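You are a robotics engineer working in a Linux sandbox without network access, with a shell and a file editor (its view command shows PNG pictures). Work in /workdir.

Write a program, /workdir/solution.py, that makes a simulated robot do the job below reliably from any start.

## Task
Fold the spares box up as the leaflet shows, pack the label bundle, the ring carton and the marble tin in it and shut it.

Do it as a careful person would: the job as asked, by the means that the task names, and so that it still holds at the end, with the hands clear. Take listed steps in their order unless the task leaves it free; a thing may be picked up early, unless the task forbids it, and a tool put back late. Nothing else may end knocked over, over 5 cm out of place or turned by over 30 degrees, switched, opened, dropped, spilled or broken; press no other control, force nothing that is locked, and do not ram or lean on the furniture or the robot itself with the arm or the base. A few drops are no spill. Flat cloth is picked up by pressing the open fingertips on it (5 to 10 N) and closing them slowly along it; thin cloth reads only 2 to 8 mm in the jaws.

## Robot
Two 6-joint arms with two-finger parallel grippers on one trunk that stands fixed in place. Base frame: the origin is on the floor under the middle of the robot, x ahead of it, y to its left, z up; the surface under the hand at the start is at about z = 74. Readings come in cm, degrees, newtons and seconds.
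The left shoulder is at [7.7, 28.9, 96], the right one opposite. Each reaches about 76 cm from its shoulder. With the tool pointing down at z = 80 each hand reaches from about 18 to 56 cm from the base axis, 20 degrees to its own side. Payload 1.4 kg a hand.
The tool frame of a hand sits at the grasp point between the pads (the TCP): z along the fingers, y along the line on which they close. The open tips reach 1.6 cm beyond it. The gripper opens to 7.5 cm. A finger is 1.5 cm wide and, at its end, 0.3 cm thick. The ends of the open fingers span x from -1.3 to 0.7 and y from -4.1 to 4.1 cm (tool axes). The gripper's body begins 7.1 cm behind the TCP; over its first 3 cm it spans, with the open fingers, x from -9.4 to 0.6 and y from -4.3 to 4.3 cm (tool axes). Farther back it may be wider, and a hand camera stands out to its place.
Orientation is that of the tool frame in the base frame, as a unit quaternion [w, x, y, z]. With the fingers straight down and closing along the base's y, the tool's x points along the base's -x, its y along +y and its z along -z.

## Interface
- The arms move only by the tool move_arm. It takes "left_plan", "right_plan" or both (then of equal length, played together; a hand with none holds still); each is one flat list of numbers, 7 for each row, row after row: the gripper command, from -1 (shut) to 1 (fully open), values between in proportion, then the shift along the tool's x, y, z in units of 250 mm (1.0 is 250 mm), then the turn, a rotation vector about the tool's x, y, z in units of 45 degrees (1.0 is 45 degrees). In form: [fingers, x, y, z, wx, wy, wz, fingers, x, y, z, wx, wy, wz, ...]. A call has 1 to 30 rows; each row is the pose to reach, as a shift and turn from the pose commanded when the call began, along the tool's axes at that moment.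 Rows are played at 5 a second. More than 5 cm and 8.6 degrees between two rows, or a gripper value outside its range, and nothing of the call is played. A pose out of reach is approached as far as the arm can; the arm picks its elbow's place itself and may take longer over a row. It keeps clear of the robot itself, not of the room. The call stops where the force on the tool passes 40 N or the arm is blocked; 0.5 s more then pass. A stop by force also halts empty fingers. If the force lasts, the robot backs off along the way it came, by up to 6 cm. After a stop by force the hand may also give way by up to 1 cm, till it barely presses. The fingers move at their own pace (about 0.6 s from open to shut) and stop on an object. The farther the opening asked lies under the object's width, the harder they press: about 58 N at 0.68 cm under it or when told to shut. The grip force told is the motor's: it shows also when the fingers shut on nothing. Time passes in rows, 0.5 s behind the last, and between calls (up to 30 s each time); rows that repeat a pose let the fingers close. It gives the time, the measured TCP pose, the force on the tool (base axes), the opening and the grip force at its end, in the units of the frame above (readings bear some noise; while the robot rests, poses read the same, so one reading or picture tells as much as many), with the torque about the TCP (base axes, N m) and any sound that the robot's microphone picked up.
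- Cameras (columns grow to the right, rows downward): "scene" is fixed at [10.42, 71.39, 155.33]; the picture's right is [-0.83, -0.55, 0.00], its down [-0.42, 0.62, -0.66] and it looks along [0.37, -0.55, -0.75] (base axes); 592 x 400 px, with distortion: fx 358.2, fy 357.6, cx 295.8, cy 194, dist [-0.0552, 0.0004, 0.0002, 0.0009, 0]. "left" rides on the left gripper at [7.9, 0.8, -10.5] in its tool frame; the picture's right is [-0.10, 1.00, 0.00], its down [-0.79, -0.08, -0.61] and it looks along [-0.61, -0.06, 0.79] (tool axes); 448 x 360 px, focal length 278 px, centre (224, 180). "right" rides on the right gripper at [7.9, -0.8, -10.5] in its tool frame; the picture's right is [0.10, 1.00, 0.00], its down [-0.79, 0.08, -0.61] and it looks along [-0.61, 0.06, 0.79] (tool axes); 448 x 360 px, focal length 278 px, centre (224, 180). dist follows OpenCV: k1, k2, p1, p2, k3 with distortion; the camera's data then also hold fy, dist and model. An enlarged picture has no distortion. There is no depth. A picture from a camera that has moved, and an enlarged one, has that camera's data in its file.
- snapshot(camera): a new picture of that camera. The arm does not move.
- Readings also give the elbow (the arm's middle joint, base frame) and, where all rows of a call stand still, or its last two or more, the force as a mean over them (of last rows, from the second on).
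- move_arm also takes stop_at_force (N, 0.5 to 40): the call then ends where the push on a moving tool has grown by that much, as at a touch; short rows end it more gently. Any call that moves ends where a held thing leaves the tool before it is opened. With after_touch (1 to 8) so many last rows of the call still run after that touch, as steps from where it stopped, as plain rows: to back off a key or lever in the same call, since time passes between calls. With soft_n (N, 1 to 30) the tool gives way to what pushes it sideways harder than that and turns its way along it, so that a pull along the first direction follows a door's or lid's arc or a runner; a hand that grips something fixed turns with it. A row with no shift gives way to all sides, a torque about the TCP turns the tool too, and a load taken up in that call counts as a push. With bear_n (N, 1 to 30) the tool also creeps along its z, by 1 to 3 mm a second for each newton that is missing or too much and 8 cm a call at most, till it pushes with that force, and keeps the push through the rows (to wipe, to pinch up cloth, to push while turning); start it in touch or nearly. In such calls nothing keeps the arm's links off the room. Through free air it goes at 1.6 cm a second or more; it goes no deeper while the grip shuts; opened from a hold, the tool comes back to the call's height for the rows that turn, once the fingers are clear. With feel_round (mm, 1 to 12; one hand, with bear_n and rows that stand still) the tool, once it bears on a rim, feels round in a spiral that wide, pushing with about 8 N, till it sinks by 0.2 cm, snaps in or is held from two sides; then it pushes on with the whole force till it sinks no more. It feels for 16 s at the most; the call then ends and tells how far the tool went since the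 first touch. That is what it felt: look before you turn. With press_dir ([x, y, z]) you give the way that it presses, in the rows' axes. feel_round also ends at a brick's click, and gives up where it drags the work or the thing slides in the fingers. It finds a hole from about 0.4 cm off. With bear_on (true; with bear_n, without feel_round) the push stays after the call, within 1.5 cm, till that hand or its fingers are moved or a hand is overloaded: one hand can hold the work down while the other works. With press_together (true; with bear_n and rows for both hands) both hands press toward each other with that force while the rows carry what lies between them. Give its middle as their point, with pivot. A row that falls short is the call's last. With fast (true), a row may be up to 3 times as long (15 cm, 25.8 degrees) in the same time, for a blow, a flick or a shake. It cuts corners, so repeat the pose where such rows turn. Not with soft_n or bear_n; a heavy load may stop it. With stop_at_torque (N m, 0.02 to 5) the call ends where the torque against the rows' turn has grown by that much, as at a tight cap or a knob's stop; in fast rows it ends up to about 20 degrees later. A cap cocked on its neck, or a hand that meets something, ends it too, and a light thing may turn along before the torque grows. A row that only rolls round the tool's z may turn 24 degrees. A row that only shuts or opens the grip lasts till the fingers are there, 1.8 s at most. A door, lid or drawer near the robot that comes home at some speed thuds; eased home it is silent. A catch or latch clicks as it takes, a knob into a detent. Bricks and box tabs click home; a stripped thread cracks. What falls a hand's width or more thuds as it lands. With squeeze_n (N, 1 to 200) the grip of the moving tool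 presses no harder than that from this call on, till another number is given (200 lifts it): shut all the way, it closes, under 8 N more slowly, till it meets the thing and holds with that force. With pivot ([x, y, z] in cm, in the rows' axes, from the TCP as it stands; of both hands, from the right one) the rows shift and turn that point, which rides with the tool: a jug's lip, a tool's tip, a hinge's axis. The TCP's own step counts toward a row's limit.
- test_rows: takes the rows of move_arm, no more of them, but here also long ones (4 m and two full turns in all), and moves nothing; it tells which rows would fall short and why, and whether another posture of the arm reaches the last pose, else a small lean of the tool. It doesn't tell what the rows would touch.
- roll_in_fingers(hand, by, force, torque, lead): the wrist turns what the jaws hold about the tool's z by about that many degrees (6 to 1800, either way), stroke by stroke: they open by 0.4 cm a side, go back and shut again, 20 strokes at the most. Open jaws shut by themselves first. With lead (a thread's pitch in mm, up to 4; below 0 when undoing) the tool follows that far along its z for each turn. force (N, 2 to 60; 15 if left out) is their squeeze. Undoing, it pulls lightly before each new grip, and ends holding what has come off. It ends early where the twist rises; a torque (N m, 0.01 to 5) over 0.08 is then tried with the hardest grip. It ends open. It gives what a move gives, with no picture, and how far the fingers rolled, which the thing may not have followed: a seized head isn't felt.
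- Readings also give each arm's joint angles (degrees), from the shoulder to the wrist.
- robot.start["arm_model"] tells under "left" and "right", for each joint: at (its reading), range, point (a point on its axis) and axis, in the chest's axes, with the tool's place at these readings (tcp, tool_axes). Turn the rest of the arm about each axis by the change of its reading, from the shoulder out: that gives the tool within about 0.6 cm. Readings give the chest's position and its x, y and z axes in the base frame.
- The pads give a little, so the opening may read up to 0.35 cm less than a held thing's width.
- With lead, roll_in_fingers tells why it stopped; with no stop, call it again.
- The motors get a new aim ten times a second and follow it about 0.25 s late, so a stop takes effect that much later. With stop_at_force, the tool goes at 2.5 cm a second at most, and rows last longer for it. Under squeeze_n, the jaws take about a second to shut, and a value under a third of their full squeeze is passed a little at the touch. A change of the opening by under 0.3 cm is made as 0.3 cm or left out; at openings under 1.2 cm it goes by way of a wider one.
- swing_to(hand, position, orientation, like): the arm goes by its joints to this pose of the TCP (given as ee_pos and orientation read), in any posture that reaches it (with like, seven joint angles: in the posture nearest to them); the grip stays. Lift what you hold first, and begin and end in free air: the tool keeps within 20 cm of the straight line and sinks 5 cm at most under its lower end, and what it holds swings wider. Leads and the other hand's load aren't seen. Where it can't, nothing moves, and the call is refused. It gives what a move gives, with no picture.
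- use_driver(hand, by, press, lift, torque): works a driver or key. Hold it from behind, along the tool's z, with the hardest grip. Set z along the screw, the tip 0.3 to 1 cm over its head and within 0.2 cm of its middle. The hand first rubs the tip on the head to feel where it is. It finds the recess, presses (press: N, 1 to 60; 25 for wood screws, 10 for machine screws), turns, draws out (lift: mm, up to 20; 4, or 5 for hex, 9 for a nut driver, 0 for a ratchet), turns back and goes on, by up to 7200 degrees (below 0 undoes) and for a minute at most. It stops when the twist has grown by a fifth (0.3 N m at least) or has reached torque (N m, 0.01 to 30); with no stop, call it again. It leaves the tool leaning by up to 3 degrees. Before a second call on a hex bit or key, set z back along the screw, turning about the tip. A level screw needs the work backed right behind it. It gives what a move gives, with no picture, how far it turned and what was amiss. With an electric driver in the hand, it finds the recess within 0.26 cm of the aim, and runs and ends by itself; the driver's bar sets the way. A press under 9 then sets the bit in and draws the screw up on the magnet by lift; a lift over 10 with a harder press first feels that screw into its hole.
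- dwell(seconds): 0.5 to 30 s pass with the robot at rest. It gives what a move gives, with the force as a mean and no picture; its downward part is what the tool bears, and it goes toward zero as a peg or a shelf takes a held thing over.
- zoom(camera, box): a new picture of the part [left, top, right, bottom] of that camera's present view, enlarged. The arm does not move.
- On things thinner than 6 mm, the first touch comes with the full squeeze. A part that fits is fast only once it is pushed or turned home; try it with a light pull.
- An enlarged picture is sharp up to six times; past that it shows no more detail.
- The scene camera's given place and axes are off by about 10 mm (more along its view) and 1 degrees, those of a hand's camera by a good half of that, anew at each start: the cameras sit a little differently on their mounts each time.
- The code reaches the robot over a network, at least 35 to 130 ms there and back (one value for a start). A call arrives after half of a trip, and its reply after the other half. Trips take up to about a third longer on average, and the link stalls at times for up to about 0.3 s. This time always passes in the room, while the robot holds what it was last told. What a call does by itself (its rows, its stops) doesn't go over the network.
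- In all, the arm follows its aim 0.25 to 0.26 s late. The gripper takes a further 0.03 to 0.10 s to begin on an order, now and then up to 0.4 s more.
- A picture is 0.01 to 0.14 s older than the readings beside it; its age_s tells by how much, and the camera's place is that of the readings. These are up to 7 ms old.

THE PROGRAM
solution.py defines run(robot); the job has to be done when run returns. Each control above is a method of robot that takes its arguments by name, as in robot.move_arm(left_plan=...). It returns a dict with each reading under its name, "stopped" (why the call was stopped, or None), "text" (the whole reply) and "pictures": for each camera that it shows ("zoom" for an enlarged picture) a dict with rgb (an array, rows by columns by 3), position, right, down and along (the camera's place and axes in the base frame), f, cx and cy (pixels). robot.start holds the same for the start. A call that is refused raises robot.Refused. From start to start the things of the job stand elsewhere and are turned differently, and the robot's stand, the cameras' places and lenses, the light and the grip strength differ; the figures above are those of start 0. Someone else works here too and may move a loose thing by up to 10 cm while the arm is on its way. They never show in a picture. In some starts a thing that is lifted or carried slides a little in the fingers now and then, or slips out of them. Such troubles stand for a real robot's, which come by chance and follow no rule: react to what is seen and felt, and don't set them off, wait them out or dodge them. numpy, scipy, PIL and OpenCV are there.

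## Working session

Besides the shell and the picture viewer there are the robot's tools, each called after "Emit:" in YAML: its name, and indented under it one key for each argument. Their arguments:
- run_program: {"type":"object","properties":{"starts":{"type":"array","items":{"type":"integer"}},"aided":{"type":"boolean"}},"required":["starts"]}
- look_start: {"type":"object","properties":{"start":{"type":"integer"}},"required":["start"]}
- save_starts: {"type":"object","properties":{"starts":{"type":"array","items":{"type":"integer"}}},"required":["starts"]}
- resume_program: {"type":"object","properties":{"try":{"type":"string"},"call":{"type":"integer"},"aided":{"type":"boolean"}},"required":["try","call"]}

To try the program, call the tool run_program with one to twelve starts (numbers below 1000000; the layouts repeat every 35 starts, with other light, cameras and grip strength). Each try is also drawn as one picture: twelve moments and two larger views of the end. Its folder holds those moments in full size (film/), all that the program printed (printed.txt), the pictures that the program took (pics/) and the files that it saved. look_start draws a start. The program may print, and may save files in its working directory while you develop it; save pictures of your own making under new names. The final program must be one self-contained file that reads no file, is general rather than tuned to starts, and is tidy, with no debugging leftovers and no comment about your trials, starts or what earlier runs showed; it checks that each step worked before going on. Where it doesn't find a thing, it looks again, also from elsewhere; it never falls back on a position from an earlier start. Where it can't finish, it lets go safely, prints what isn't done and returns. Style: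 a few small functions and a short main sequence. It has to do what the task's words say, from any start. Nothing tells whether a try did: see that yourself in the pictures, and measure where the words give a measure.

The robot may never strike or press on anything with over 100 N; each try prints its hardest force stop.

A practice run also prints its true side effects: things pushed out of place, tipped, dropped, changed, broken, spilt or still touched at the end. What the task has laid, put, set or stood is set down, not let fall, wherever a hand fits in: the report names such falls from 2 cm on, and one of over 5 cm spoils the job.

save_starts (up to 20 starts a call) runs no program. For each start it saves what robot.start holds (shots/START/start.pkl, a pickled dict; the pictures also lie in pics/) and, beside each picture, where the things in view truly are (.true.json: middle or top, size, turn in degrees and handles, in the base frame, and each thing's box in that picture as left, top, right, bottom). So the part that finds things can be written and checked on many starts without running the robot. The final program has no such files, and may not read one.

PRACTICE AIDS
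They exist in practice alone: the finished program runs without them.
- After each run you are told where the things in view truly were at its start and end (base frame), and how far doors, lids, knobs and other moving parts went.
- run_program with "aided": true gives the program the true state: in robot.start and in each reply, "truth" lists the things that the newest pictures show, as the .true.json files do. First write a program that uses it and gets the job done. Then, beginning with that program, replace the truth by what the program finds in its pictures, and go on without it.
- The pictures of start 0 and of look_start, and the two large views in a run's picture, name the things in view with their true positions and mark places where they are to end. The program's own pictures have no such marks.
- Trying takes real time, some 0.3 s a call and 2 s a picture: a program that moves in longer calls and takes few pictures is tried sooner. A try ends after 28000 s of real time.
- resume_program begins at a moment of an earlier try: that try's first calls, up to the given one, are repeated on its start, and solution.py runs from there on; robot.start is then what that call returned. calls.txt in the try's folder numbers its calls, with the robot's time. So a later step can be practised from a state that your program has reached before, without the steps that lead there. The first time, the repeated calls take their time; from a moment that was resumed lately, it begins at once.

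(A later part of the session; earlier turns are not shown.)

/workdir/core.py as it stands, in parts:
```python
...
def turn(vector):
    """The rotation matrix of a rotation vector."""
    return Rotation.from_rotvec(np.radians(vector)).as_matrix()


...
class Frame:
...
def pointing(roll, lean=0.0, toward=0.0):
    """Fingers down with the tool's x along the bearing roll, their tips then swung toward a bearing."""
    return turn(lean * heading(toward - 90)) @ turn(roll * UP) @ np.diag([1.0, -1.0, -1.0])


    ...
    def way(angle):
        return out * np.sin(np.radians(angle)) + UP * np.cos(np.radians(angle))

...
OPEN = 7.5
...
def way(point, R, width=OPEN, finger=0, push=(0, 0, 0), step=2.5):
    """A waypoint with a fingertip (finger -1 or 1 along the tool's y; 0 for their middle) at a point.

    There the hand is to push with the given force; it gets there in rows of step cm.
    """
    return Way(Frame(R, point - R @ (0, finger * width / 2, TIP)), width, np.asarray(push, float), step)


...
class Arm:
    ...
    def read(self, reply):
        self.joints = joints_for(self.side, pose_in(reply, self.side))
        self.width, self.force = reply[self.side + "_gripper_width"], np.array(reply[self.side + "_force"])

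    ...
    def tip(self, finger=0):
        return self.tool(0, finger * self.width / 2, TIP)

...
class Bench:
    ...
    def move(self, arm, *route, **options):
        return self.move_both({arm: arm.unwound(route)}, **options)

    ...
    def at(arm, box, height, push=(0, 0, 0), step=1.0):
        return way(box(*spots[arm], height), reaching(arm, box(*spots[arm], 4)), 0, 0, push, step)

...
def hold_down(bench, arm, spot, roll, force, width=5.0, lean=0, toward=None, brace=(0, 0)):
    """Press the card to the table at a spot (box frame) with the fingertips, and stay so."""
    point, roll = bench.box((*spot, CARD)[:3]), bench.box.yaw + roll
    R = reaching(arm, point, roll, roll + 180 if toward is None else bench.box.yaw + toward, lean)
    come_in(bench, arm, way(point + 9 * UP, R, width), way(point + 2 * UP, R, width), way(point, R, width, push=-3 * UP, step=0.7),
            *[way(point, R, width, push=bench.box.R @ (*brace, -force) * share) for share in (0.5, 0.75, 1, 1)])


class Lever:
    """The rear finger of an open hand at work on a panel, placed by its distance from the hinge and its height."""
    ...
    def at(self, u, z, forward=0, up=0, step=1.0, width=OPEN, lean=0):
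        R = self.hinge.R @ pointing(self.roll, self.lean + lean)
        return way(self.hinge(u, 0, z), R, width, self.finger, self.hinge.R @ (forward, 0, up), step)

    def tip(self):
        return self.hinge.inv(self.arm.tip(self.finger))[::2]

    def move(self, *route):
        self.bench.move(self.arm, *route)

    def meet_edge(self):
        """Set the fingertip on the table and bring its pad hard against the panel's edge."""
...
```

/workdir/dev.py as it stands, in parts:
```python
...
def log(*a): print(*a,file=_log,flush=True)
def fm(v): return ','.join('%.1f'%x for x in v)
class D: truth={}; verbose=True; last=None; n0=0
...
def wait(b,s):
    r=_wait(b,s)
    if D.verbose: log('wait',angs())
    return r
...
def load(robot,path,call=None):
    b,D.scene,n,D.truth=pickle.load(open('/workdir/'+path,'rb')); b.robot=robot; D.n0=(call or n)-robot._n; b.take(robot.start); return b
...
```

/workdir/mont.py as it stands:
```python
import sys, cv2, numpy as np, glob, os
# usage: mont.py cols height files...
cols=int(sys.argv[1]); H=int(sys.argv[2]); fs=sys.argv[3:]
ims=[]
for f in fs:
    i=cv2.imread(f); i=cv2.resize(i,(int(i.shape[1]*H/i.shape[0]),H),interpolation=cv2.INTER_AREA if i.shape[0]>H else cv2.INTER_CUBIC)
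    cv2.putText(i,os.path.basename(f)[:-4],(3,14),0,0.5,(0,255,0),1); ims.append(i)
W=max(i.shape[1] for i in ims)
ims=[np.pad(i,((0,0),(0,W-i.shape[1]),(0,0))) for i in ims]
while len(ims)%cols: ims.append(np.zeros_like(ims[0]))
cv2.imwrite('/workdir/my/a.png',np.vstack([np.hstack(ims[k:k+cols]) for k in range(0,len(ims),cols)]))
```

```bash
cd /workdir && cat dev.py mock.py last.sh brief.sh; cat solution.py
```

```text
import sys,pickle,numpy as np,cv2,traceback,time
import core; from core import *
np.set_printoptions(precision=2,suppress=True,linewidth=200)
_log=open('log.txt','w')
def log(*a): print(*a,file=_log,flush=True)
def fm(v): return ','.join('%.1f'%x for x in v)
class D: truth={}; verbose=True; last=None; n0=0
def short(n): return ''.join(w[0] for w in n.split())+('d' if n=='lid' else '')
def tru(r):
    T={t['name'].replace('spares box ',''):t for t in r.get('truth',[])}
    if T: D.now=T; D.truth.update(T)
def angs():
    x=D.now.get('spares box'); s=f"[{fm(x['centre'][:2])} {x['yaw']:g}{' T%g'%x['tilt'] if x['tilt'] else ''}] " if x else ''
    ch=[]
    for n,t in D.now.items():
        if 'now' in t and abs(t['now']-D.shown.get(n,0))>0.9: ch.append(short(n)+'=%.0f'%t['now']); D.shown[n]=t['now']
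    if s==D.shown.get(0): s=''
    elif s: D.shown[0]=s
    return s+' '.join(ch)
D.shown={}; D.now={}
_take=Bench.take; _mb=Bench.move_both; _pic=Bench.picture; _wait=Bench.wait
def ideal(a):
    j=joints_for(a.side,a.goal.tool); return j-bent(j,a.flaws)
def take(b,r):
    tru(r); D.last=r; _take(b,r)
    for l in r['text'].split('\n'):
        if any(w in l.lower() for w in ('click','thud','sound','crack','heard')): log('SOUND',l[:150])
    if MOCK:
        for a in (b.left,b.right): a.joints=ideal(a)
    return r
def caller():
    f=sys._getframe(2)
    while f.f_code.co_name=='move': f=f.f_back
    return f.f_code.co_name[:9]
def mb(b,routes,**k):
    try: told=_mb(b,routes,**k)
    except Stuck as e: log('STUCK',str(e)[:200],[l[-110:] for l in D.last['text'].split('\n') if 'short' in l]); why(b,routes); raise
    if D.verbose and b.box is not None and caller() not in ('survey','park'):
        log(D.n0+b.robot._n,caller(),*[f"{a.side[0]} {fm(b.box.inv(a.tip()))} e{fm(b.box.R.T@(a.tip()-a.goal.tool(0,0,TIP)))} F{','.join('%.0f'%v for v in b.box.R.T@a.force)} w{a.width:.1f}" for a in routes],angs())
    return told
D.rows={}; _plan=Arm.plan
def plan(a,rows): D.rows[a.side]=rows; return _plan(a,rows)
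Arm.plan=plan
def why(b,routes):
    import re,coll; m=re.search(r'\(row (\d+): the arm would meet',D.last['text'])
    if not m: return
    P={a.side:(D.rows[a.side][int(m.group(1))-1] if a in routes else D.rows[a.side][-1])[0] for a in (b.left,b.right)}
    log('model gap',coll.dist(*[coll.parts(h,P[h].t,P[h].R,7.5) for h in P]),*[h[0]+' '+fm(P[h].t)+' j'+fm(joints_for(h,P[h])) for h in P])
def pic(b,c):
    r=b.robot.snapshot(camera=c); tru(r); p=r['pictures'][c]
    D.pics.append(dict(cam=c,pic=p,camera=getattr(b,c).camera if c!='scene' else None,box=b.box,angles=dict(b.angles),truth=dict(D.now),n=D.n0+b.robot._n,hands={a.side:(a.tool,a.width) for a in (b.left,b.right)}))
    x=angs()
    if x and D.verbose: log('  pic',x)
    return p
def wait(b,s):
    r=_wait(b,s)
    if D.verbose: log('wait',angs())
    return r
D.pics=[]
Bench.take=take; Bench.move_both=mb; Bench.picture=pic; Bench.wait=wait
def see(b,tag='',c=(0,0,3),r=20):
    p=D.scene; Y=stated_camera(p).inv(b.box(*c)); u,v=pixels(p,Y); w=p['f']*r/Y[2]
    x=b.robot.zoom(camera='scene',box=[int(max(0,u-w)),int(max(0,v-w*.67)),int(min(592,u+w)),int(min(400,v+w*.67))]); tru(x)
    if not MOCK: D.pics.append(dict(cam='zoom',pic=x['pictures']['zoom'],box=b.box,angles=dict(b.angles),truth=dict(D.truth),n=D.n0+b.robot._n,hands={a.side:(a.tool,a.width) for a in (b.left,b.right)}))
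    log('see',tag,angs())
def state(tag=''): log(tag,{short(n):round(t['now']) for n,t in D.truth.items() if abs(t.get('now',0))>.9})
def save(b,tag):
    r=b.robot; b.robot=None; n=D.n0+r._n; pickle.dump((b,D.scene,n,D.truth),open(f'ck_{tag}.pkl','wb')); b.robot=r; log('CK',tag,n)
def load(robot,path,call=None):
    b,D.scene,n,D.truth=pickle.load(open('/workdir/'+path,'rb')); b.robot=robot; D.n0=(call or n)-robot._n; b.take(robot.start); return b
def fresh(robot):
    D.scene=robot.start['pictures']['scene']; tru(robot.start); D.n0=-robot._n; return Bench(robot)
def truebox(b):
    t=D.truth['spares box']; return on_table(*t['centre'][:2],t['yaw'])
def guard(f):
    def run(robot):
        try: f(robot)
        except Exception: log(*[f'{f.name}:{f.lineno}' for f in traceback.extract_tb(sys.exc_info()[2])][1:],repr(sys.exc_info()[1])[:200])
        pickle.dump(D.pics,open('pics.pkl','wb'))
    return run
def mockup(b):
    import os
    b.box=on_table(float(os.environ.get('XC',37.5)),float(os.environ.get('YC',15)),0); park(b,b.left,b.right)
    if not os.environ.get('FF'): core.STIFFNESS[:]=1e9
MOCK=sys.argv[0].endswith('mock.py')

NAMES={'front wall':'front','wall top':'top','inner wall':'inner','back wall':'back','lid':'lid'}
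def tname(n):
    w=n.split(); sg=-1 if 'left' in w else 1
    if 'side' in w: return ('side',sg)
    if 'ear' in w: return ('ear',sg,-1 if 'front' in w else 1)
    if 'wing' in w: return ('wing',sg)
    if 'flap' in w: return 'flap'
    return NAMES.get(n)
def tangles(T=None): return {tname(n):t['now'] for n,t in (T or D.truth).items() if 'now' in t and tname(n)}
def cheat(b,tag=''):
    if MOCK: return
    see(b,tag)
    if not hasattr(b,'off'): b.off=b.box@truebox(b).inv; log('off',fm(b.box.t-truebox(b).t),b.box.yaw-truebox(b).yaw)
    b.box=b.off@truebox(b); b.angles=tangles()

def measure_cheat(b,pics):
    if MOCK: return
    for p in D.pics[-len(pics):]: p['survey']=True
    v=D.verbose; D.verbose=False; x=b.robot.zoom(camera='scene',box=[0,0,592,400]) if False else None
    if not hasattr(b,'off'): b.off=b.box@truebox(b).inv; log('off',fm(b.box.t-truebox(b).t),b.box.yaw-truebox(b).yaw)
    b.box=b.off@truebox(b); b.angles=tangles(); D.now=dict(D.truth); D.verbose=v
    for p in D.pics[-len(pics):]: p['true']=(b.box,dict(b.angles))
    D.shown=dict(D.seen); log(D.n0+b.robot._n,'survey',angs()); D.seen=dict(D.shown)
D.seen={}
"""kinematic stand-in for the robot: checks reach, row sizes, hand-hand, hand-chest and hand-table clearance"""
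import sys,pickle,json,os,glob,importlib.util,numpy as np
from scipy.spatial.transform import Rotation as Rot
sys.path.insert(0,'/workdir')
from kin import *; import coll
class Refused(Exception): pass
class Mock:
    Refused=Refused
    def __init__(s,n,start=None):
        s.start=start or pickle.load(open(f'/workdir/shots/{n}/start.pkl','rb')); s.pics=pickle.load(open(f'/workdir/shots/{n}/start.pkl','rb'))['pictures']
        T={}
        for f in glob.glob(f'/workdir/shots/{n}/pics/*.true.json'):
            t=json.load(open(f)); T.update({x['name']:x for x in (t if isinstance(t,list) else t['things'])})
        s.start['truth']=list(T.values()); s._n=0; s.P={}; s.w={}
        for h in BASE:
            q=s.start[h+'_orientation']; s.P[h]=(np.array(s.start[h+'_ee_pos']),Rot.from_quat([*q[1:],q[0]]).as_matrix()); s.w[h]=s.start[h+'_gripper_width']
    def reply(s):
        r={k:v for k,v in s.start.items()}; r['text']=''; r['stopped']=None
        for h in BASE:
            q=Rot.from_matrix(s.P[h][1]).as_quat(); r[h+'_ee_pos']=list(s.P[h][0]); r[h+'_orientation']=[q[3],*q[:3]]; r[h+'_gripper_width']=s.w[h]
        return r
    def move_arm(s,left_plan=None,right_plan=None,**kw):
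        s._n+=1; pl={h:np.reshape(v,(-1,7)) for h,v in (('left',left_plan),('right',right_plan)) if v is not None}
        P0=dict(s.P); bad={}
        def note(k,v,*a):
            if k not in bad or v<bad[k][0]: bad[k]=(round(float(v),1),*a)
        n=len(next(iter(pl.values())))
        for i in range(n):
            for h,v in pl.items():
                p0,R0=P0[h]; p=p0+R0@v[i,1:4]*25; R=R0@Rot.from_rotvec(v[i,4:]*np.pi/4).as_matrix()
                if np.linalg.norm(p-s.P[h][0])>5.001 or np.degrees(Rot.from_matrix(s.P[h][1].T@R).magnitude())>8.6: note('STEP '+h,-1,i)
                s.P[h]=(p,R); s.w[h]=(v[i,0]+1)*3.75
                m=margin(h,p,R)
                if m<2: note('limit '+h,m,i,np.round(p,0),None if ik(h,p,R) is None else ik(h,p,R).round())
            if i%2 and i<n-1: continue
            A={h:coll.parts(h,*s.P[h],s.w[h]) for h in BASE}
            d=coll.dist(A['left'],A['right'],bool(os.environ.get('FF')))
            if d[0]<float(os.environ.get("GAP",1.2)): note('hands',d[0],i,*d[1:])
            for h in pl:
                for k,X in A[h].items():
                    if k[0]!='f' or k=='fore':
                        if X[:,2].min()<75.5 and not os.environ.get("FF"): note('table '+h,X[:,2].min()-74,i,k)
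                    Y=X[(abs(X[:,1])<42)&(X[:,2]>83)&(X[:,2]<93)]
                    if len(Y) and Y[:,0].min()<16.2 and k!='fore': note('chest '+h,Y[:,0].min(),i,k,Y[Y[:,0].argmin()].round())
        for k,v in bad.items(): print('call',s._n,k,*v)
        return s.reply()
    def snapshot(s,camera): s._n+=1; r=s.reply(); r['pictures']={camera:s.pics[camera]}; return r
    def zoom(s,camera,box): return s.snapshot(camera)
    def dwell(s,seconds): s._n+=1; return s.reply()
if __name__=='__main__':
    os.makedirs('/workdir/tmp',exist_ok=True); os.chdir('/workdir/tmp')
    for n in sys.argv[1:]:
        sp=importlib.util.spec_from_file_location('solution','/workdir/solution.py'); m=importlib.util.module_from_spec(sp); sp.loader.exec_module(m)
        r=Mock(int(n)); m.run(r); print('start',n,'calls',r._n)
d=$(ls -d /workdir/runs/* | tail -1); cat $d/log.txt
if [ -n "$1" ]; then python3 /workdir/mont.py $1 $2 $(ls $d/pics/*.png | grep -v '/000_' | tail -n ${3:-12}); fi
# brief.sh N: key lines of the last N runs
for d in $(ls -d /workdir/runs/* | tail -${1:-1}); do echo "== $d"; grep -E "survey [^lr]|STUCK|SOUND|CK|Stuck|Error|found|laid|off|^ \{|NOTE" $d/log.txt | cut -c1-${2:-170}; cat $d/printed.txt | cut -c1-150; done
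import sys; sys.path.insert(0,'/workdir')
from dev import *
core.measure_box=measure_cheat
def ex(L,tag): log('   ',tag,D.now.get('left lid wing',{}).get('now'),'tip',L.tip().round(2),'F',(L.hinge.R.T@L.arm.force).round(),D.now.get('spares box',{}).get('centre'))
def both(L,*route,k=0.6):
    x=L.hinge.R[:,0]
    L.bench.move_both({L.arm:route,L.bench.right:[L.hold._replace(push=L.hold.push-k*(w.push@x)*x) for w in route]},in_step=True)
def seat(L,grip):
    at,length=L.at,L.length
    both(L,at(-0.8-length,1.3),*[at(-0.8-length,0,0,-4,0.5)]*2); ex(L,'down')
    u,z=L.tip(); gap=np.clip(-length-u,0,2.5); S=Frame(t=-gap*L.hinge.R[:,0])
    L.hinge=S@L.hinge; L.hold=L.hold._replace(tool=S@L.hold.tool); u,z=L.tip(); x=L.hinge.R[:,0]
    L.bench.move_both({L.arm:[at(u,z,f,-4) for f in (0,0,1,3,3,6,grip,grip)],L.bench.right:[L.hold._replace(push=L.hold.push-f*x) for f in (3,6,8,9,9,8,0.6*grip,0.6*grip)]},in_step=True); ex(L,'seat')
    u,z=L.tip(); shift=u+length
    def on_edge(angle,share=1):
        c, s, up = np.cos(np.radians(angle)), np.sin(np.radians(angle)), np.interp(angle, (0, 2, 12), (-1.5, 1, 2.7))
        return at(shift - length * c, z + length * s, share*(grip * c + up * s), up * c - 0.7 * grip * s)
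    return on_edge
@guard
def run(robot):
    b=load(robot,'runs/088_start12/ck_shifted.pkl',209); D.now=D.truth; D.verbose=False
    L=Lever(b,b.left,("wing",-1),23,4.45,-90,4.5,10)
    b.move(b.left, L.at(-3, 10, step=3, width=3))
    hold_down(b,b.right,(1, 19.5), 190, 17.5, 0, 38, 80); L.hold=b.right.goal
    b.move(b.left,L.at(2 - L.length, 8, step=2.5, width=3), L.at(1 - L.length, 3.5, step=2, width=5))
    for top in (12,14,18,24,36):
        e=seat(L,10.5)
        both(L,*map(e,top*np.linspace(0,1,10)**1.3)); ex(L,'up')
        b.wait(1.5); ex(L,'held')
        if L.tip()[0]>-2: both(L,L.at(-3,4.5)); both(L,L.at(-6,3)); ex(L,'slipped'); continue
        both(L,e(top*.7),e(top*.4,.7),e(top*.2,.4),e(top*.2,0),L.at(-0.8-L.length,0.5)); ex(L,'released')
```

```bash
cd /workdir && for r in 089 090 091; do echo "== $r"; cat runs/${r}_*/log.txt | cut -c1-170 | head -40; done; cat coll.py | head -40
```

```text
== 089
211 come_in l -12.3,22.3,-0.3 e-1.1,0.3,-0.4 F-2,1,9 w7.5 [38.5,4.4 1] wt=91 lbe=92 fw=90 iw=88 lfe=90 rfe=90 ls=89
212 pinch_up l -12.4,22.4,-0.3 e-1.2,0.4,-0.4 F-2,-0,15 w7.5 
213 pinch_up l -11.7,22.3,-0.3 e-0.9,0.3,-0.5 F1,-1,12 w5.7 [38.4,4.4 1] 
214 pinch_up l -11.8,22.3,0.2 e-1.0,0.3,-0.4 F-0,1,14 w5.6 
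215 pinch_up l -11.6,22.3,0.7 e-1.0,0.3,-0.3 F-0,2,15 w5.6 
216 pinch_up l -11.3,22.3,1.1 e-0.9,0.3,-0.3 F-2,1,15 w5.2 
217 pinch_up l -11.1,22.0,5.0 e0.1,0.0,-0.1 F2,-1,0 w7.5 
  pic rs=89
220 survey [38.4,4.4 1] lfe=90 ls=89 iw=88 fw=90 wt=91 lbe=92 rfe=90 rbe=88 rs=89
222 come_in l 10.8,22.2,-0.1 e-0.4,0.2,-0.3 F-0,1,8 w7.5 
223 pinch_up l 10.7,22.3,-0.3 e-0.5,0.3,-0.4 F2,1,22 w7.5 
224 pinch_up l 10.7,22.2,-0.2 e-0.1,0.2,-0.4 F4,1,20 w7.4 rlw=1
225 pinch_up l 10.7,22.2,0.4 e-0.0,0.2,-0.2 F3,1,14 w7.3 rlw=14
226 pinch_up l 10.2,22.3,0.6 e-0.4,0.3,-0.4 F2,1,14 w5.7 rlw=2
227 pinch_up l 10.0,22.2,1.0 e-0.4,0.2,-0.5 F1,1,13 w5.3 [38.5,4.4 1] 
228 pinch_up l 11.8,21.9,5.1 e0.6,-0.1,-0.0 F-4,0,0 w7.5 
231 survey [38.5,4.4 1] rlw=2
232 come_in l -2.5,29.3,-0.1 e-0.5,-0.1,-0.2 F1,1,8 w7.5 
233 pinch_up l -2.5,29.5,-0.2 e-0.5,0.1,-0.3 F-1,-0,16 w7.5 
234 pinch_up l -2.5,29.2,-0.1 e-0.5,0.2,-0.3 F0,1,16 w6.6 [38.5,4.6 1] 
235 pinch_up l -2.5,29.2,0.4 e-0.5,0.2,-0.2 F1,2,13 w6.6 lf=12
236 pinch_up l -2.4,28.9,0.7 e-0.4,0.1,-0.3 F-1,1,15 w5.6 lf=1
237 pinch_up l -2.4,28.7,1.1 e-0.4,0.1,-0.4 F-2,0,17 w5.3 
238 pinch_up l -2.0,29.6,5.0 e-0.0,0.2,-0.2 F-0,-1,-1 w7.5 
241 survey [38.5,4.6 1] lf=1
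== 090
A
    0.6 w 7.35 g 10.2 rear [-4.68 -0.38] front [ 2.67 -0.08] F [-4. -2. 20.]
    3.8 w 7.35 g 8.9 rear [-4.75  0.01] front [2.6  0.03] F [-3. -0. 14.]
    7.4 w 7.24 g 7.6 rear [-4.71  0.29] front [2.52 0.04] F [-2. -0.  9.]
    0.4 w 5.81 g 0.1 rear [-3.95  0.42] front [ 1.84 -0.  ] F [-1. -0. 14.]
    0.4 w 4.6 g 0.0 rear [-2.92  0.4 ] front [1.66 0.01] F [-1. -3. 13.]
    0.4 w 3.39 g 0.0 rear [-1.92  0.36] front [ 1.45 -0.01] F [-1. -2. 14.]
    0.4 w 7.5 g 0.1 rear [-5.73  4.94] front [1.77 5.04] F [ 4. -0.  1.]
B
    0.0 w 5.15 g 9.8 rear [-3.91 -0.31] front [ 1.24 -0.21] F [ 1. -0. 25.]
    0.1 w 3.15 g 0.1 rear [-2.62  0.06] front [ 0.53 -0.12] F [-0. -2. 21.]
    0.1 w 7.46 g 0.0 rear [-5.71  4.86] front [1.75 4.98] F [5. 0. 0.]
C
    0.0 w 6.4 g 13.1 rear [-4.34 -0.25] front [ 2.05 -0.02] F [-1.  1. 16.]
    2.5 w 4.0 g 0.1 rear [-2.26  1.55] front [1.46 0.08] F [-0. -1. 15.]
    2.5 w 7.48 g 0.0 rear [-5.37  4.94] front [2.1  5.17] F [ 1. -0. -2.]
D
    0.7 w 6.34 g 17.4 rear [-4.71 -0.33] front [ 1.63 -0.33] F [-3.  1. 23.]
    0.1 w 3.15 g 0.0 rear [-1.41  1.26] front [1.5  0.05] F [-0.  1. 16.]
    0.1 w 7.5 g 0.1 rear [-4.07  4.96] front [3.42 5.28] F [ 2.  1. -0.]
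237 survey [38.2,4.4 2] lfe=90 ls=89 iw=88 fw=90 wt=91 lbe=92 rfe=90 rbe=88 rs=89 lf=2
== 091
    down 0.1 tip [-6.27 -0.34] F [-0.  0.  1.] [38.5, 4.7, 74.2]
    seat 0.0 tip [2.69 1.06] F [ 1. -1. -1.] [38.3, 4.7, 74.2]
STUCK stopped in row 17 (right hand): the arm was blocked; the commanded pose is now the measured one []
run:28 both:7 mb:36 move_both:510 Stuck('stopped in row 17 (right hand): the arm was blocked; the commanded pose is now the measured one')
import numpy as np
from kin import *
from scipy.spatial import cKDTree
def _box(x,y,z,d=0.7):
    g=[np.linspace(a,b,max(2,int((b-a)/d)+2)) for a,b in (x,y,z)]
    return np.stack(np.meshgrid(*g),-1).reshape(-1,3)
def _cyl(a,b,r,d=0.8):
    a,b=np.array(a,float),np.array(b,float); z=(b-a)/np.linalg.norm(b-a); x=np.cross(z,[0.3,0.5,0.81]); x/=np.linalg.norm(x); y=np.cross(z,x)
    t=np.linspace(0,2*np.pi,int(6.3*r/d)+3,endpoint=False); s=np.linspace(0,1,int(np.linalg.norm(b-a)/d)+2)
    return (a+s[:,None,None]*(b-a)+r*(np.cos(t)[None,:,None]*x+np.sin(t)[None,:,None]*y)).reshape(-1,3)
H=[0,1,2.5,4.5,6,7,7.6]; XB=[-.7,-1.9,-3.2,-5,-7,-9.6,-9.6]; TH=[.25,.42,.7,1.5,2.1,2.4,2.4]
def finger(w,s):
    P=[]
    for h in np.linspace(0,7.6,20):
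        xs=np.linspace(np.interp(h,H,XB),0.6,int((0.6-np.interp(h,H,XB))/0.5)+2)
        for y in (0,np.interp(h,H,TH)): P+=[(x,s*(w/2+y),1.6-h) for x in xs]
    return np.array(P)
_c={}
def hand(w):
    w=round(w*4)/4
    if w not in _c: _c[w]=dict(fp=finger(w,1),fm=finger(w,-1),body=np.vstack([_box((-9.5,.6),(-4.3,4.3),(-8.7,-7.1)),_box((-9.6,.6),(-2.4-w/2,2.4+w/2),(-7.1,-6)),_cyl((-4.43,0,-8.7),(-4.43,0,-18.5),2.9),_box((-9.5,-7.3),(-1.7,1.7),(-11,-8.7))]),
        cam=np.vstack([_box((7.2,10.2),(-2,2),(-13.4,-10.4)),_cyl((-1.5,0,-12),(8,0,-12),.5)]))
    return _c[w]
def parts(h,p,R,w):
    out={k:v@R.T+p for k,v in hand(w).items()}
    q=ik(h,p,R)
    if q is not None:
        _,_,ax,pt=fk(h,q); n=-np.cross(ax[1],(pt[4]-pt[3])/L3)
        out['wrist']=np.vstack([_cyl(pt[4]+2*n,pt[4]+8*n,3.1),_cyl(pt[3]-3.5*ax[1],pt[3]+3.5*ax[1],3.3),_cyl(pt[3],pt[4]+5*n,3.2),_cyl(pt[3],pt[3]+3*n,3.2)])
        out['fore']=_cyl(pt[2]+[0,0,2],pt[3],4.4,1.5)
    return out
ARM=('wrist','fore'); PAD=2.0
def dist(A,B,arm=False):
    best=(99,)
    for k,a in A.items():
        t=cKDTree(a)
        for l,b in B.items():
            if arm and not (k in ARM or l in ARM): continue
            d=t.query(b,distance_upper_bound=best[0]+PAD+.1)[0].min()-PAD*(k in ARM or l in ARM)
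            if d<best[0]: best=(d,k,l)
```

```bash
cd /workdir && cat > solution.py <<'EOF'
import sys; sys.path.insert(0,'/workdir')
from dev import *
core.measure_box=measure_cheat
NM='right lid wing'
def ex(L,tag): log('   ',tag,D.now.get(NM,{}).get('now'),'tip',L.tip().round(2),'F',(L.hinge.R.T@L.arm.force).round(),fm(D.now.get('spares box',{}).get('centre',[0])[:2]))
def trial(L,lean,follow,grip,tops,waits):
    L.lean=lean; L.grip=grip; at,length=L.at,L.length; log('lean',lean,'follow',follow,'grip',grip)
    L.meet_edge(); ex(L,'seat')
    u,z=L.tip(); shift=u+length
    def e(angle):
        c, s, up = np.cos(np.radians(angle)), np.sin(np.radians(angle)), np.interp(angle, (0, 2, 12), (-1.5, 1, 2.7))
        return at(shift - length * c, z + length * s, grip * c + up * s, up * c - 0.7 * grip * s,lean=-follow*angle)
    a0=0
    for top in tops:
        L.move(*map(e,np.linspace(a0,top,4))); ex(L,f'up{top}'); a0=top
        for w in waits: L.bench.wait(w); ex(L,'  held')
        if L.tip()[0]>shift-2.5: break
    L.move(at(L.tip()[0]-1,4.5)); L.move(at(-6,3)); ex(L,'off')
@guard
def run(robot):
    b=load(robot,'runs/088_start12/ck_shifted.pkl',209); D.now=D.truth; D.verbose=False
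    L=Lever(b,b.left,("wing",1),-19.7,4.45,90,4.5,9)
    b.move(b.left, L.at(-3, 10, step=3, width=3))
    hold_down(b,b.right,(-4, 17.5), 350, 16, 0, 15, 65, (3, 1))
    b.move(b.left,L.at(2 - L.length, 8, step=2.5, width=3), L.at(1 - L.length, 3.5, step=2, width=5))
    trial(L,8,0,9,(5,9,12,15),(3,))
    trial(L,-4,1,9,(5,9,12,15),(3,))
    trial(L,8,0,6,(5,9,12,15),(3,))
EOF
```

```text
(no output)
```

Emit:
resume_program:
  try: "088_start12"
  call: 209
  aided: true

```text
start 12: the program ran to its end; ended at 580 s after 37 calls; force stops 0; side effects: sp box lid is still touched; picture: runs/092_start12/film.png
truly, at the start (base frame, cm): spares box middle [37.0, 8.7, 74.1], turned -16.0 degrees; label bundle middle [49.8, -15.4, 74.9], turned -49.0 degrees; spares box inside top [37.1, 8.8, 74.3], turned -16.0 degrees; ring carton middle [26.5, -29.8, 75.0], turned 70.0 degrees; marble tin middle [33.3, -19.5, 75.0], turned 25.0 degrees; spindle gear middle [38.9, -33.5, 77.5], turned -90.0 degrees; spares box left front ear middle [21.8, 2.2, 74.1], turned to -0.0 degrees (shut 90.0, open 0.0); spares box left side middle [24.7, 12.3, 74.1], turned to 0.0 degrees (shut 90.0, open 0.0); spares box inner wall middle [32.4, -7.2, 74.1], turned to -0.0 degrees (shut 90.0, open 0.0); spindle gear middle [47.4, -33.5, 77.5], turned -90.0 degrees; spares box front wall middle [34.0, -1.5, 74.1], turned to -0.0 degrees (shut 90.0, open 0.0); spares box wall top middle [33.2, -4.3, 74.1], turned to -0.0 degrees (shut 90.0, open 0.0); big gear middle [29.4, -41.5, 77.0], turned -90.0 degrees; spares box left back ear middle [27.7, 22.4, 74.1], turned to 0.0 degrees (shut 90.0, open 0.0); idler gear middle [40.4, -42.5, 75.4], turned -90.0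 degrees; spares box right front ear middle [46.3, -5.0, 74.1], turned to -0.0 degrees (shut 90.0, open 0.0)
truly, at the end (base frame, cm): spares box middle [38.7, 4.5, 74.2], turned 1.0 degrees; label bundle middle [49.8, -15.4, 74.9], turned -49.0 degrees; spares box inside top [38.7, 4.7, 74.3], turned 1.0 degrees; ring carton middle [26.5, -29.8, 75.0], turned 70.0 degrees; marble tin middle [33.3, -19.5, 75.0], turned 25.0 degrees; spares box right lid wing middle [49.9, 25.8, 74.2], turned to 0.0 degrees (shut 90.0, open 0.0); spares box lid middle [38.1, 25.2, 74.1], turned to 0.0 degrees (shut 90.0, open 0.0); spares box left lid wing middle [26.4, 25.2, 74.2], turned to 0.1 degrees (shut 90.0, open 0.0); spares box back wall middle [38.4, 15.1, 74.1], turned to -0.0 degrees (shut 90.0, open 0.0); spares box left back ear middle [31.2, 11.8, 76.8], turned to 92.5 degrees (shut 90.0, open 0.0); spares box right back ear middle [45.7, 12.4, 76.8], turned to 88.3 degrees (shut 90.0, open 0.0); spares box lid flap middle [37.9, 34.8, 74.2], turned to 0.0 degrees (shut 90.0, open 0.0); spares box left side middle [28.5, 4.3, 76.8], turned to 89.3 degrees (shut 90.0, open 0.0); spares box right side middle [48.8, 4.8, 76.8], turned to 89.3 degrees (shut 90.0, open 0.0); spares box inner wall middle [38.8, -2.7, 76.8], turned to 88.4 degrees (shut 90.0, open 0.0); spares box wall top middle [38.9, -3.1, 79.4], turned to 90.9 degrees (shut 90.0, open 0.0)
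truly, parts that move: spares box left front ear turns from 90 (shut) to 0 (open) degrees: -0 at the start, -0 to -0 on the way, -0 at the end; spares box left side turns from 90 (shut) to 0 (open) degrees: 0 at the start, 0 to 89.3 on the way, 89.3 at the end; spares box inner wall turns from 90 (shut) to 0 (open) degrees: -0 at the start, -0 to 88.4 on the way, 88.4 at the end; spares box front wall turns from 90 (shut) to 0 (open) degrees: -0 at the start, -0 to 89.5 on the way, 89.5 at the end; spares box wall top turns from 90 (shut) to 0 (open) degrees: -0 at the start, -0 to 90.9 on the way, 90.9 at the end; spares box left back ear turns from 90 (shut) to 0 (open) degrees: 0 at the start, 0 to 92.5 on the way, 92.5 at the end; spares box right front ear turns from 90 (shut) to 0 (open) degrees: -0 at the start, -0 to -0 on the way, -0 at the end; spares box lid flap turns from 90 (shut) to 0 (open) degrees: 0 at the start, 0 to 0 on the way, 0 at the end
```

```bash
cd /workdir && ./last.sh
```

```text
lean 8 follow 0 grip 9
    seat -0.0 tip [-4.39 -0.31] F [-9. -0.  6.] 38.5,4.4
    up5 0.6 tip [-4.38 -0.16] F [-11.   0.  -2.] 38.5,4.4
      held 0.8 tip [-4.37 -0.14] F [-11.   2.  -2.] 38.5,4.4
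    up9 2.4 tip [-4.36  0.01] F [-9.  0. -3.] 38.5,4.4
      held 3.0 tip [-4.36  0.06] F [-9.  0. -2.] 38.5,4.4
    up12 6.2 tip [-4.34  0.3 ] F [-11.   1.  -2.] 38.5,4.4
      held 6.7 tip [-4.32  0.35] F [-11.   0.  -3.] 38.5,4.4
    up15 7.7 tip [-4.25  0.39] F [-10.  -0.  -3.] 38.5,4.4
      held 7.8 tip [-4.23  0.41] F [-8.  0. -2.] 38.6,4.5
    off 0.0 tip [-5.8   2.36] F [5. 0. 0.] 38.6,4.5
lean -4 follow 1 grip 9
    seat 0.1 tip [-2.62  0.23] F [-8. -1. 13.] 38.6,4.5
    up5 0.1 tip [-0.14  0.55] F [-9. -2.  8.] 38.6,4.5
      held 0.1 tip [-0.14  0.59] F [-7. -1.  7.] 38.6,4.5
    off 0.1 tip [-5.79  2.67] F [3. 0. 1.] 38.6,4.5
lean 8 follow 0 grip 6
    seat -0.0 tip [-4.4  -0.33] F [-4. -1.  9.] 38.6,4.5
    up5 0.7 tip [-4.39 -0.11] F [-9.  1. -2.] 38.6,4.5
      held 1.1 tip [-4.39 -0.09] F [-7.  1. -3.] 38.6,4.5
    up9 2.5 tip [-4.4   0.05] F [-7. -0. -3.] 38.6,4.5
      held 3.0 tip [-4.4  0.1] F [-6.  1. -3.] 38.6,4.5
    up12 6.6 tip [-4.39  0.37] F [-7.  1. -4.] 38.6,4.5
      held 7.0 tip [-4.38  0.4 ] F [-9.  0. -3.] 38.6,4.5
    up15 10.0 tip [-4.28  0.63] F [-10.   1.  -3.] 38.6,4.5
      held 10.0 tip [-4.26  0.65] F [-10.   1.  -3.] 38.7,4.5
    off 0.0 tip [-5.74  2.33] F [ 4.  0. -1.] 38.7,4.5
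```

```bash
cd /workdir && python3 - <<'EOF'
s=open('solution.py').read()
i=s.index("    trial(L,8,0,9")
s=s[:i]+"""    trial(L,8,0,5,(12,16,19,22,25,28),())
    trial(L,8,0,7,(12,16,19,22,25,28),())
    trial(L,8,0,9,(12,16,19,22,25,28,32,36),())
"""
open('solution.py','w').write(s)
EOF
```

```text
(no output)
```

Emit:
resume_program:
  try: "088_start12"
  call: 209
  aided: true

```text
start 12: the program ran to its end; ended at 560 s after 37 calls; force stops 0; side effects: sp box lid is still touched; picture: runs/093_start12/film.png
truly, at the start (base frame, cm): spares box middle [37.0, 8.7, 74.1], turned -16.0 degrees; label bundle middle [49.8, -15.4, 74.9], turned -49.0 degrees; spares box inside top [37.1, 8.8, 74.3], turned -16.0 degrees; ring carton middle [26.5, -29.8, 75.0], turned 70.0 degrees; marble tin middle [33.3, -19.5, 75.0], turned 25.0 degrees; spindle gear middle [38.9, -33.5, 77.5], turned -90.0 degrees; spares box left front ear middle [21.8, 2.2, 74.1], turned to -0.0 degrees (shut 90.0, open 0.0); spares box left side middle [24.7, 12.3, 74.1], turned to 0.0 degrees (shut 90.0, open 0.0); spares box inner wall middle [32.4, -7.2, 74.1], turned to -0.0 degrees (shut 90.0, open 0.0); spindle gear middle [47.4, -33.5, 77.5], turned -90.0 degrees; spares box front wall middle [34.0, -1.5, 74.1], turned to -0.0 degrees (shut 90.0, open 0.0); spares box wall top middle [33.2, -4.3, 74.1], turned to -0.0 degrees (shut 90.0, open 0.0); big gear middle [29.4, -41.5, 77.0], turned -90.0 degrees; spares box left back ear middle [27.7, 22.4, 74.1], turned to 0.0 degrees (shut 90.0, open 0.0); idler gear middle [40.4, -42.5, 75.4], turned -90.0 degrees; spares box right front ear middle [46.3, -5.0, 74.1], turned to -0.0 degrees (shut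 90.0, open 0.0)
truly, at the end (base frame, cm): spares box middle [38.8, 4.7, 74.2], turned 2.0 degrees; label bundle middle [49.8, -15.4, 74.9], turned -49.0 degrees; spares box inside top [38.8, 4.8, 74.3], turned 2.0 degrees; ring carton middle [26.5, -29.8, 75.0], turned 70.0 degrees; marble tin middle [33.3, -19.5, 75.0], turned 25.0 degrees; spares box right lid wing middle [49.8, 26.1, 74.3], turned to 3.6 degrees (shut 90.0, open 0.0); spares box lid middle [38.0, 25.3, 74.1], turned to 0.0 degrees (shut 90.0, open 0.0); spares box back wall middle [38.4, 15.2, 74.1], turned to -0.0 degrees (shut 90.0, open 0.0); spares box left lid wing middle [26.3, 25.2, 74.2], turned to 0.1 degrees (shut 90.0, open 0.0); spares box left back ear middle [31.3, 11.8, 76.8], turned to 92.5 degrees (shut 90.0, open 0.0); spares box right back ear middle [45.8, 12.6, 76.8], turned to 88.3 degrees (shut 90.0, open 0.0); spares box lid flap middle [37.7, 34.9, 74.2], turned to 0.0 degrees (shut 90.0, open 0.0); spares box left side middle [28.7, 4.3, 76.8], turned to 89.3 degrees (shut 90.0, open 0.0); spares box right side middle [49.0, 5.1, 76.8], turned to 89.3 degrees (shut 90.0, open 0.0); spares box inner wall middle [39.1, -2.5, 76.8], turned to 88.3 degrees (shut 90.0, open 0.0); spares box wall top middle [39.1, -2.9, 79.4], turned to 90.9 degrees (shut 90.0, open 0.0)
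truly, parts that move: spares box left front ear turns from 90 (shut) to 0 (open) degrees: -0 at the start, -0 to -0 on the way, -0 at the end; spares box left side turns from 90 (shut) to 0 (open) degrees: 0 at the start, 0 to 89.3 on the way, 89.3 at the end; spares box inner wall turns from 90 (shut) to 0 (open) degrees: -0 at the start, -0 to 88.3 on the way, 88.3 at the end; spares box front wall turns from 90 (shut) to 0 (open) degrees: -0 at the start, -0 to 89.5 on the way, 89.5 at the end; spares box wall top turns from 90 (shut) to 0 (open) degrees: -0 at the start, -0 to 90.9 on the way, 90.9 at the end; spares box left back ear turns from 90 (shut) to 0 (open) degrees: 0 at the start, 0 to 92.5 on the way, 92.5 at the end; spares box right front ear turns from 90 (shut) to 0 (open) degrees: -0 at the start, -0 to -0 on the way, -0 at the end; spares box lid flap turns from 90 (shut) to 0 (open) degrees: 0 at the start, 0 to 0 on the way, 0 at the end
```

```bash
cd /workdir && ./last.sh
```

```text
lean 8 follow 0 grip 5
    seat 0.0 tip [-4.49 -0.28] F [-5. -0.  5.] 38.5,4.4
    up12 7.3 tip [-4.49  0.43] F [-7. -0. -4.] 38.5,4.4
    up16 10.4 tip [-4.41  0.67] F [-9.  0. -3.] 38.5,4.4
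    up19 10.5 tip [-4.4   0.73] F [-6.  1. -4.] 38.5,4.4
    up22 0.0 tip [0.17 0.65] F [-4. -0. -2.] 38.5,4.4
    off 0.0 tip [-5.78  2.69] F [ 6. -0.  0.] 38.5,4.4
lean 8 follow 0 grip 7
    seat -0.0 tip [-4.44 -0.32] F [-8.  0.  7.] 38.5,4.4
    up12 6.4 tip [-4.41  0.33] F [-9.  1. -2.] 38.5,4.4
    up16 8.8 tip [-4.34  0.51] F [-10.   1.  -3.] 38.5,4.4
    up19 10.0 tip [-4.33  0.61] F [-8.  0. -3.] 38.6,4.4
    up22 13.6 tip [-4.24  0.91] F [-12.   1.  -2.] 38.6,4.5
    up25 14.5 tip [-4.15  0.98] F [-13.   1.  -3.] 38.7,4.5
    up28 0.1 tip [1.54 1.29] F [-3. -0. -1.] 38.7,4.5
    off 0.1 tip [-5.82  2.73] F [5. 1. 0.] 38.7,4.5
lean 8 follow 0 grip 9
    seat 0.0 tip [-4.18 -0.44] F [-8. -1. 10.] 38.7,4.5
    up12 5.2 tip [-4.23  0.2 ] F [-11.  -0.  -2.] 38.7,4.5
    up16 7.5 tip [-4.21  0.41] F [-10.  -0.  -3.] 38.7,4.6
    up19 11.0 tip [-4.08  0.67] F [-12.   1.  -3.] 38.8,4.6
    up22 12.4 tip [-4.06  0.81] F [-12.   0.  -3.] 38.8,4.7
    up25 12.6 tip [-4.04  0.81] F [-11.   1.  -3.] 38.8,4.7
    up28 13.5 tip [-4.03  0.88] F [-11.  -0.  -2.] 38.8,4.7
    up32 15.5 tip [-3.99  1.02] F [-14.  -0.  -4.] 38.8,4.7
    up36 19.6 tip [-3.87  1.33] F [-13.   0.  -3.] 38.8,4.7
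    off 3.6 tip [-5.76  2.43] F [ 5. -0.  0.] 38.8,4.7
```

```bash
cd /workdir && cat > solution.py <<'EOF'
import sys; sys.path.insert(0,'/workdir')
from dev import *
core.measure_box=measure_cheat
NM='lid flap'
def an(): return D.now.get(NM,{}).get('now')
def ex(L,tag): log('   ',tag,an(),'tip',L.tip().round(2),'F',(L.hinge.R.T@L.arm.force).round(),fm(D.now.get('spares box',{}).get('centre',[0])[:2]))
class Lv(Lever):
    tilt=0
    def at(self, u, z, forward=0, up=0, step=1.0, width=OPEN, lean=0):
        R = self.hinge.R @ turn((self.tilt,0,0)) @ pointing(self.roll, self.lean + lean)
        return way(self.hinge(u, 0, z), R, width, self.finger, self.hinge.R @ (forward, 0, up), step)
def trial(L,lean,tilt,grip,tops):
    L.lean=lean; L.grip=grip; L.tilt=tilt; at,length=L.at,L.length; log('lean',lean,'tilt',tilt,'grip',grip)
    L.move(at(-6,3)); L.meet_edge(); ex(L,'seat')
    u,z=L.tip(); shift=u+length
    def e(angle):
        c, s, up = np.cos(np.radians(angle)), np.sin(np.radians(angle)), np.interp(angle, (0, 2, 12), (-1.5, 1, 2.7))
        return at(shift - length * c, z + length * s, grip * c + up * s, up * c - 0.7 * grip * s)
    a0=0; out=[]
    for top in tops:
        L.move(*map(e,np.linspace(a0,top,3))); a0=top; out.append('%s(%.0f)'%(an(),(L.hinge.R.T@L.arm.force)[0]))
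        if L.tip()[0]>shift-2.8 or an()>16: break
    log(*out)
    if an()>5: L.move(e(a0*.5),e(2),at(-5.5,0))
    else: L.move(at(L.tip()[0]-1,4.5))
    L.move(at(-6,3)); ex(L,'off')
@guard
def run(robot):
    b=load(robot,'runs/088_start12/ck_shifted.pkl',209); D.now=D.truth; D.verbose=False
    L=Lv(b,b.left,"flap",-3,4.45,-90,5,9)
    b.move(b.left, L.at(-3, 10, step=3, width=3))
    hold_down(b,b.right,(-3, 19.5), 150, 16, 0, 35, 80, (0, 4))
    b.move(b.left,L.at(2 - L.length, 8, step=2.5, width=3), L.at(1 - L.length, 3.5, step=2, width=5))
    T=range(8,46,3)
    for lean,tilt in ((8,0),(18,0),(30,0),(42,0),(18,-22)): trial(L,lean,tilt,6,T)
EOF
```

```text
(no output)
```

Emit:
resume_program:
  try: "088_start12"
  call: 209
  aided: true

```text
start 12: the program ran to its end; ended at 577 s after 50 calls; force stops 0; side effects: sp box lid is still touched; picture: runs/094_start12/film.png
truly, at the start (base frame, cm): spares box middle [37.0, 8.7, 74.1], turned -16.0 degrees; label bundle middle [49.8, -15.4, 74.9], turned -49.0 degrees; spares box inside top [37.1, 8.8, 74.3], turned -16.0 degrees; ring carton middle [26.5, -29.8, 75.0], turned 70.0 degrees; marble tin middle [33.3, -19.5, 75.0], turned 25.0 degrees; spindle gear middle [38.9, -33.5, 77.5], turned -90.0 degrees; spares box left front ear middle [21.8, 2.2, 74.1], turned to -0.0 degrees (shut 90.0, open 0.0); spares box left side middle [24.7, 12.3, 74.1], turned to 0.0 degrees (shut 90.0, open 0.0); spares box inner wall middle [32.4, -7.2, 74.1], turned to -0.0 degrees (shut 90.0, open 0.0); spindle gear middle [47.4, -33.5, 77.5], turned -90.0 degrees; spares box front wall middle [34.0, -1.5, 74.1], turned to -0.0 degrees (shut 90.0, open 0.0); spares box wall top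 middle [33.2, -4.3, 74.1], turned to -0.0 degrees (shut 90.0, open 0.0); big gear middle [29.4, -41.5, 77.0], turned -90.0 degrees; spares box left back ear middle [27.7, 22.4, 74.1], turned to 0.0 degrees (shut 90.0, open 0.0); idler gear middle [40.4, -42.5, 75.4], turned -90.0 degrees; spares box right front ear middle [46.3, -5.0, 74.1], turned to -0.0 degrees (shut 90.0, open 0.0)
truly, at the end (base frame, cm): spares box middle [38.5, 4.9, 74.2], turned 0.0 degrees; label bundle middle [49.8, -15.4, 74.9], turned -49.0 degrees; spares box inside top [38.5, 5.1, 74.3], turned 0.0 degrees; ring carton middle [26.5, -29.8, 75.0], turned 70.0 degrees; marble tin middle [33.3, -19.5, 75.0], turned 25.0 degrees; spares box lid middle [38.4, 25.6, 74.1], turned to 0.0 degrees (shut 90.0, open 0.0); spares box lid flap middle [38.3, 35.2, 74.1], turned to 0.0 degrees (shut 90.0, open 0.0); spares box left lid wing middle [26.7, 25.8, 74.2], turned to 0.1 degrees (shut 90.0, open 0.0); spares box back wall middle [38.5, 15.5, 74.1], turned to -0.0 degrees (shut 90.0, open 0.0); spares box left back ear middle [31.2, 12.3, 76.8], turned to 92.5 degrees (shut 90.0, open 0.0); spares box right back ear middle [45.7, 12.6, 76.8], turned to 88.3 degrees (shut 90.0, open 0.0); spares box right lid wing middle [50.1, 26.0, 74.2], turned to 0.1 degrees (shut 90.0, open 0.0); spares box left side middle [28.3, 4.9, 76.8], turned to 89.3 degrees (shut 90.0, open 0.0); spares box right side middle [48.7, 5.0, 76.8], turned to 89.3 degrees (shut 90.0, open 0.0); filling nozzle middle [40.9, 58.0, 76.5], turned -90.0 degrees; spares box inner wall middle [38.6, -2.3, 76.8], turned to 88.4 degrees (shut 90.0, open 0.0)
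truly, parts that move: spares box left front ear turns from 90 (shut) to 0 (open) degrees: -0 at the start, -0 to -0 on the way, -0 at the end; spares box left side turns from 90 (shut) to 0 (open) degrees: 0 at the start, 0 to 89.3 on the way, 89.3 at the end; spares box inner wall turns from 90 (shut) to 0 (open) degrees: -0 at the start, -0 to 88.4 on the way, 88.4 at the end; spares box front wall turns from 90 (shut) to 0 (open) degrees: -0 at the start, -0 to 89.5 on the way, 89.5 at the end; spares box wall top turns from 90 (shut) to 0 (open) degrees: -0 at the start, -0 to 90.9 on the way, 90.9 at the end; spares box left back ear turns from 90 (shut) to 0 (open) degrees: 0 at the start, 0 to 92.5 on the way, 92.5 at the end; spares box right front ear turns from 90 (shut) to 0 (open) degrees: -0 at the start, -0 to -0 on the way, -0 at the end; spares box lid flap turns from 90 (shut) to 0 (open) degrees: 0 at the start, 0 to 14.2 on the way, 0 at the end
```

```bash
cd /workdir && ./last.sh
```

```text
lean 8 tilt 0 grip 6
    seat -0.0 tip [-4.66 -0.27] F [-4.  0. 12.] 38.5,4.8
4.1(-7) 6.8(-6) 10.8(-7) 11.3(-7) 13.3(-8) 14.2(-8) 0.0(-0)
    off 0.0 tip [-6.14  2.81] F [ 2. -3.  1.] 38.5,4.9
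lean 18 tilt 0 grip 6
    seat -0.0 tip [-4.64 -0.15] F [-5.  2.  9.] 38.5,4.9
5.8(-6) 7.4(-6) 10.0(-6) 0.0(-1)
    off 0.0 tip [-5.93  2.79] F [ 1. -3.  1.] 38.5,4.9
lean 30 tilt 0 grip 6
    seat 0.0 tip [-4.63  0.04] F [-6.  2.  8.] 38.5,4.9
3.1(-6) 0.5(-1)
    off 0.5 tip [-5.92  2.8 ] F [ 2. -3.  1.] 38.5,4.9
lean 42 tilt 0 grip 6
    seat 0.4 tip [-4.63  0.2 ] F [-9.  3.  8.] 38.5,4.9
0.1(-1)
    off 0.1 tip [-5.96  2.79] F [ 2. -3.  1.] 38.5,4.9
lean 18 tilt -22 grip 6
    seat 0.0 tip [-4.67  0.41] F [-5. -0.  8.] 38.5,4.9
0.0(0)
    off 0.0 tip [-6.14  2.75] F [ 1. -4.  0.] 38.5,4.9
```

```bash
cd /workdir && python3 - <<'EOF'
s=open('solution.py').read()
s=s.replace("return way(self.hinge(u, 0, z), R, width, self.finger,","return way(self.hinge(u, 0, z), R, width*abs(self.finger), self.finger,")
i=s.index("    for lean,tilt in")
s=s[:i]+"""    trial(L,4.5,0,6,T)
    L.finger=0
    for lean in (0,8): trial(L,lean,0,6,T)
    L.roll=0; log('flat edge'); L.move(L.at(-6,4))
    for lean in (0,-8): trial(L,lean,0,6,T)
"""
open('solution.py','w').write(s)
EOF
```

```text
(no output)
```

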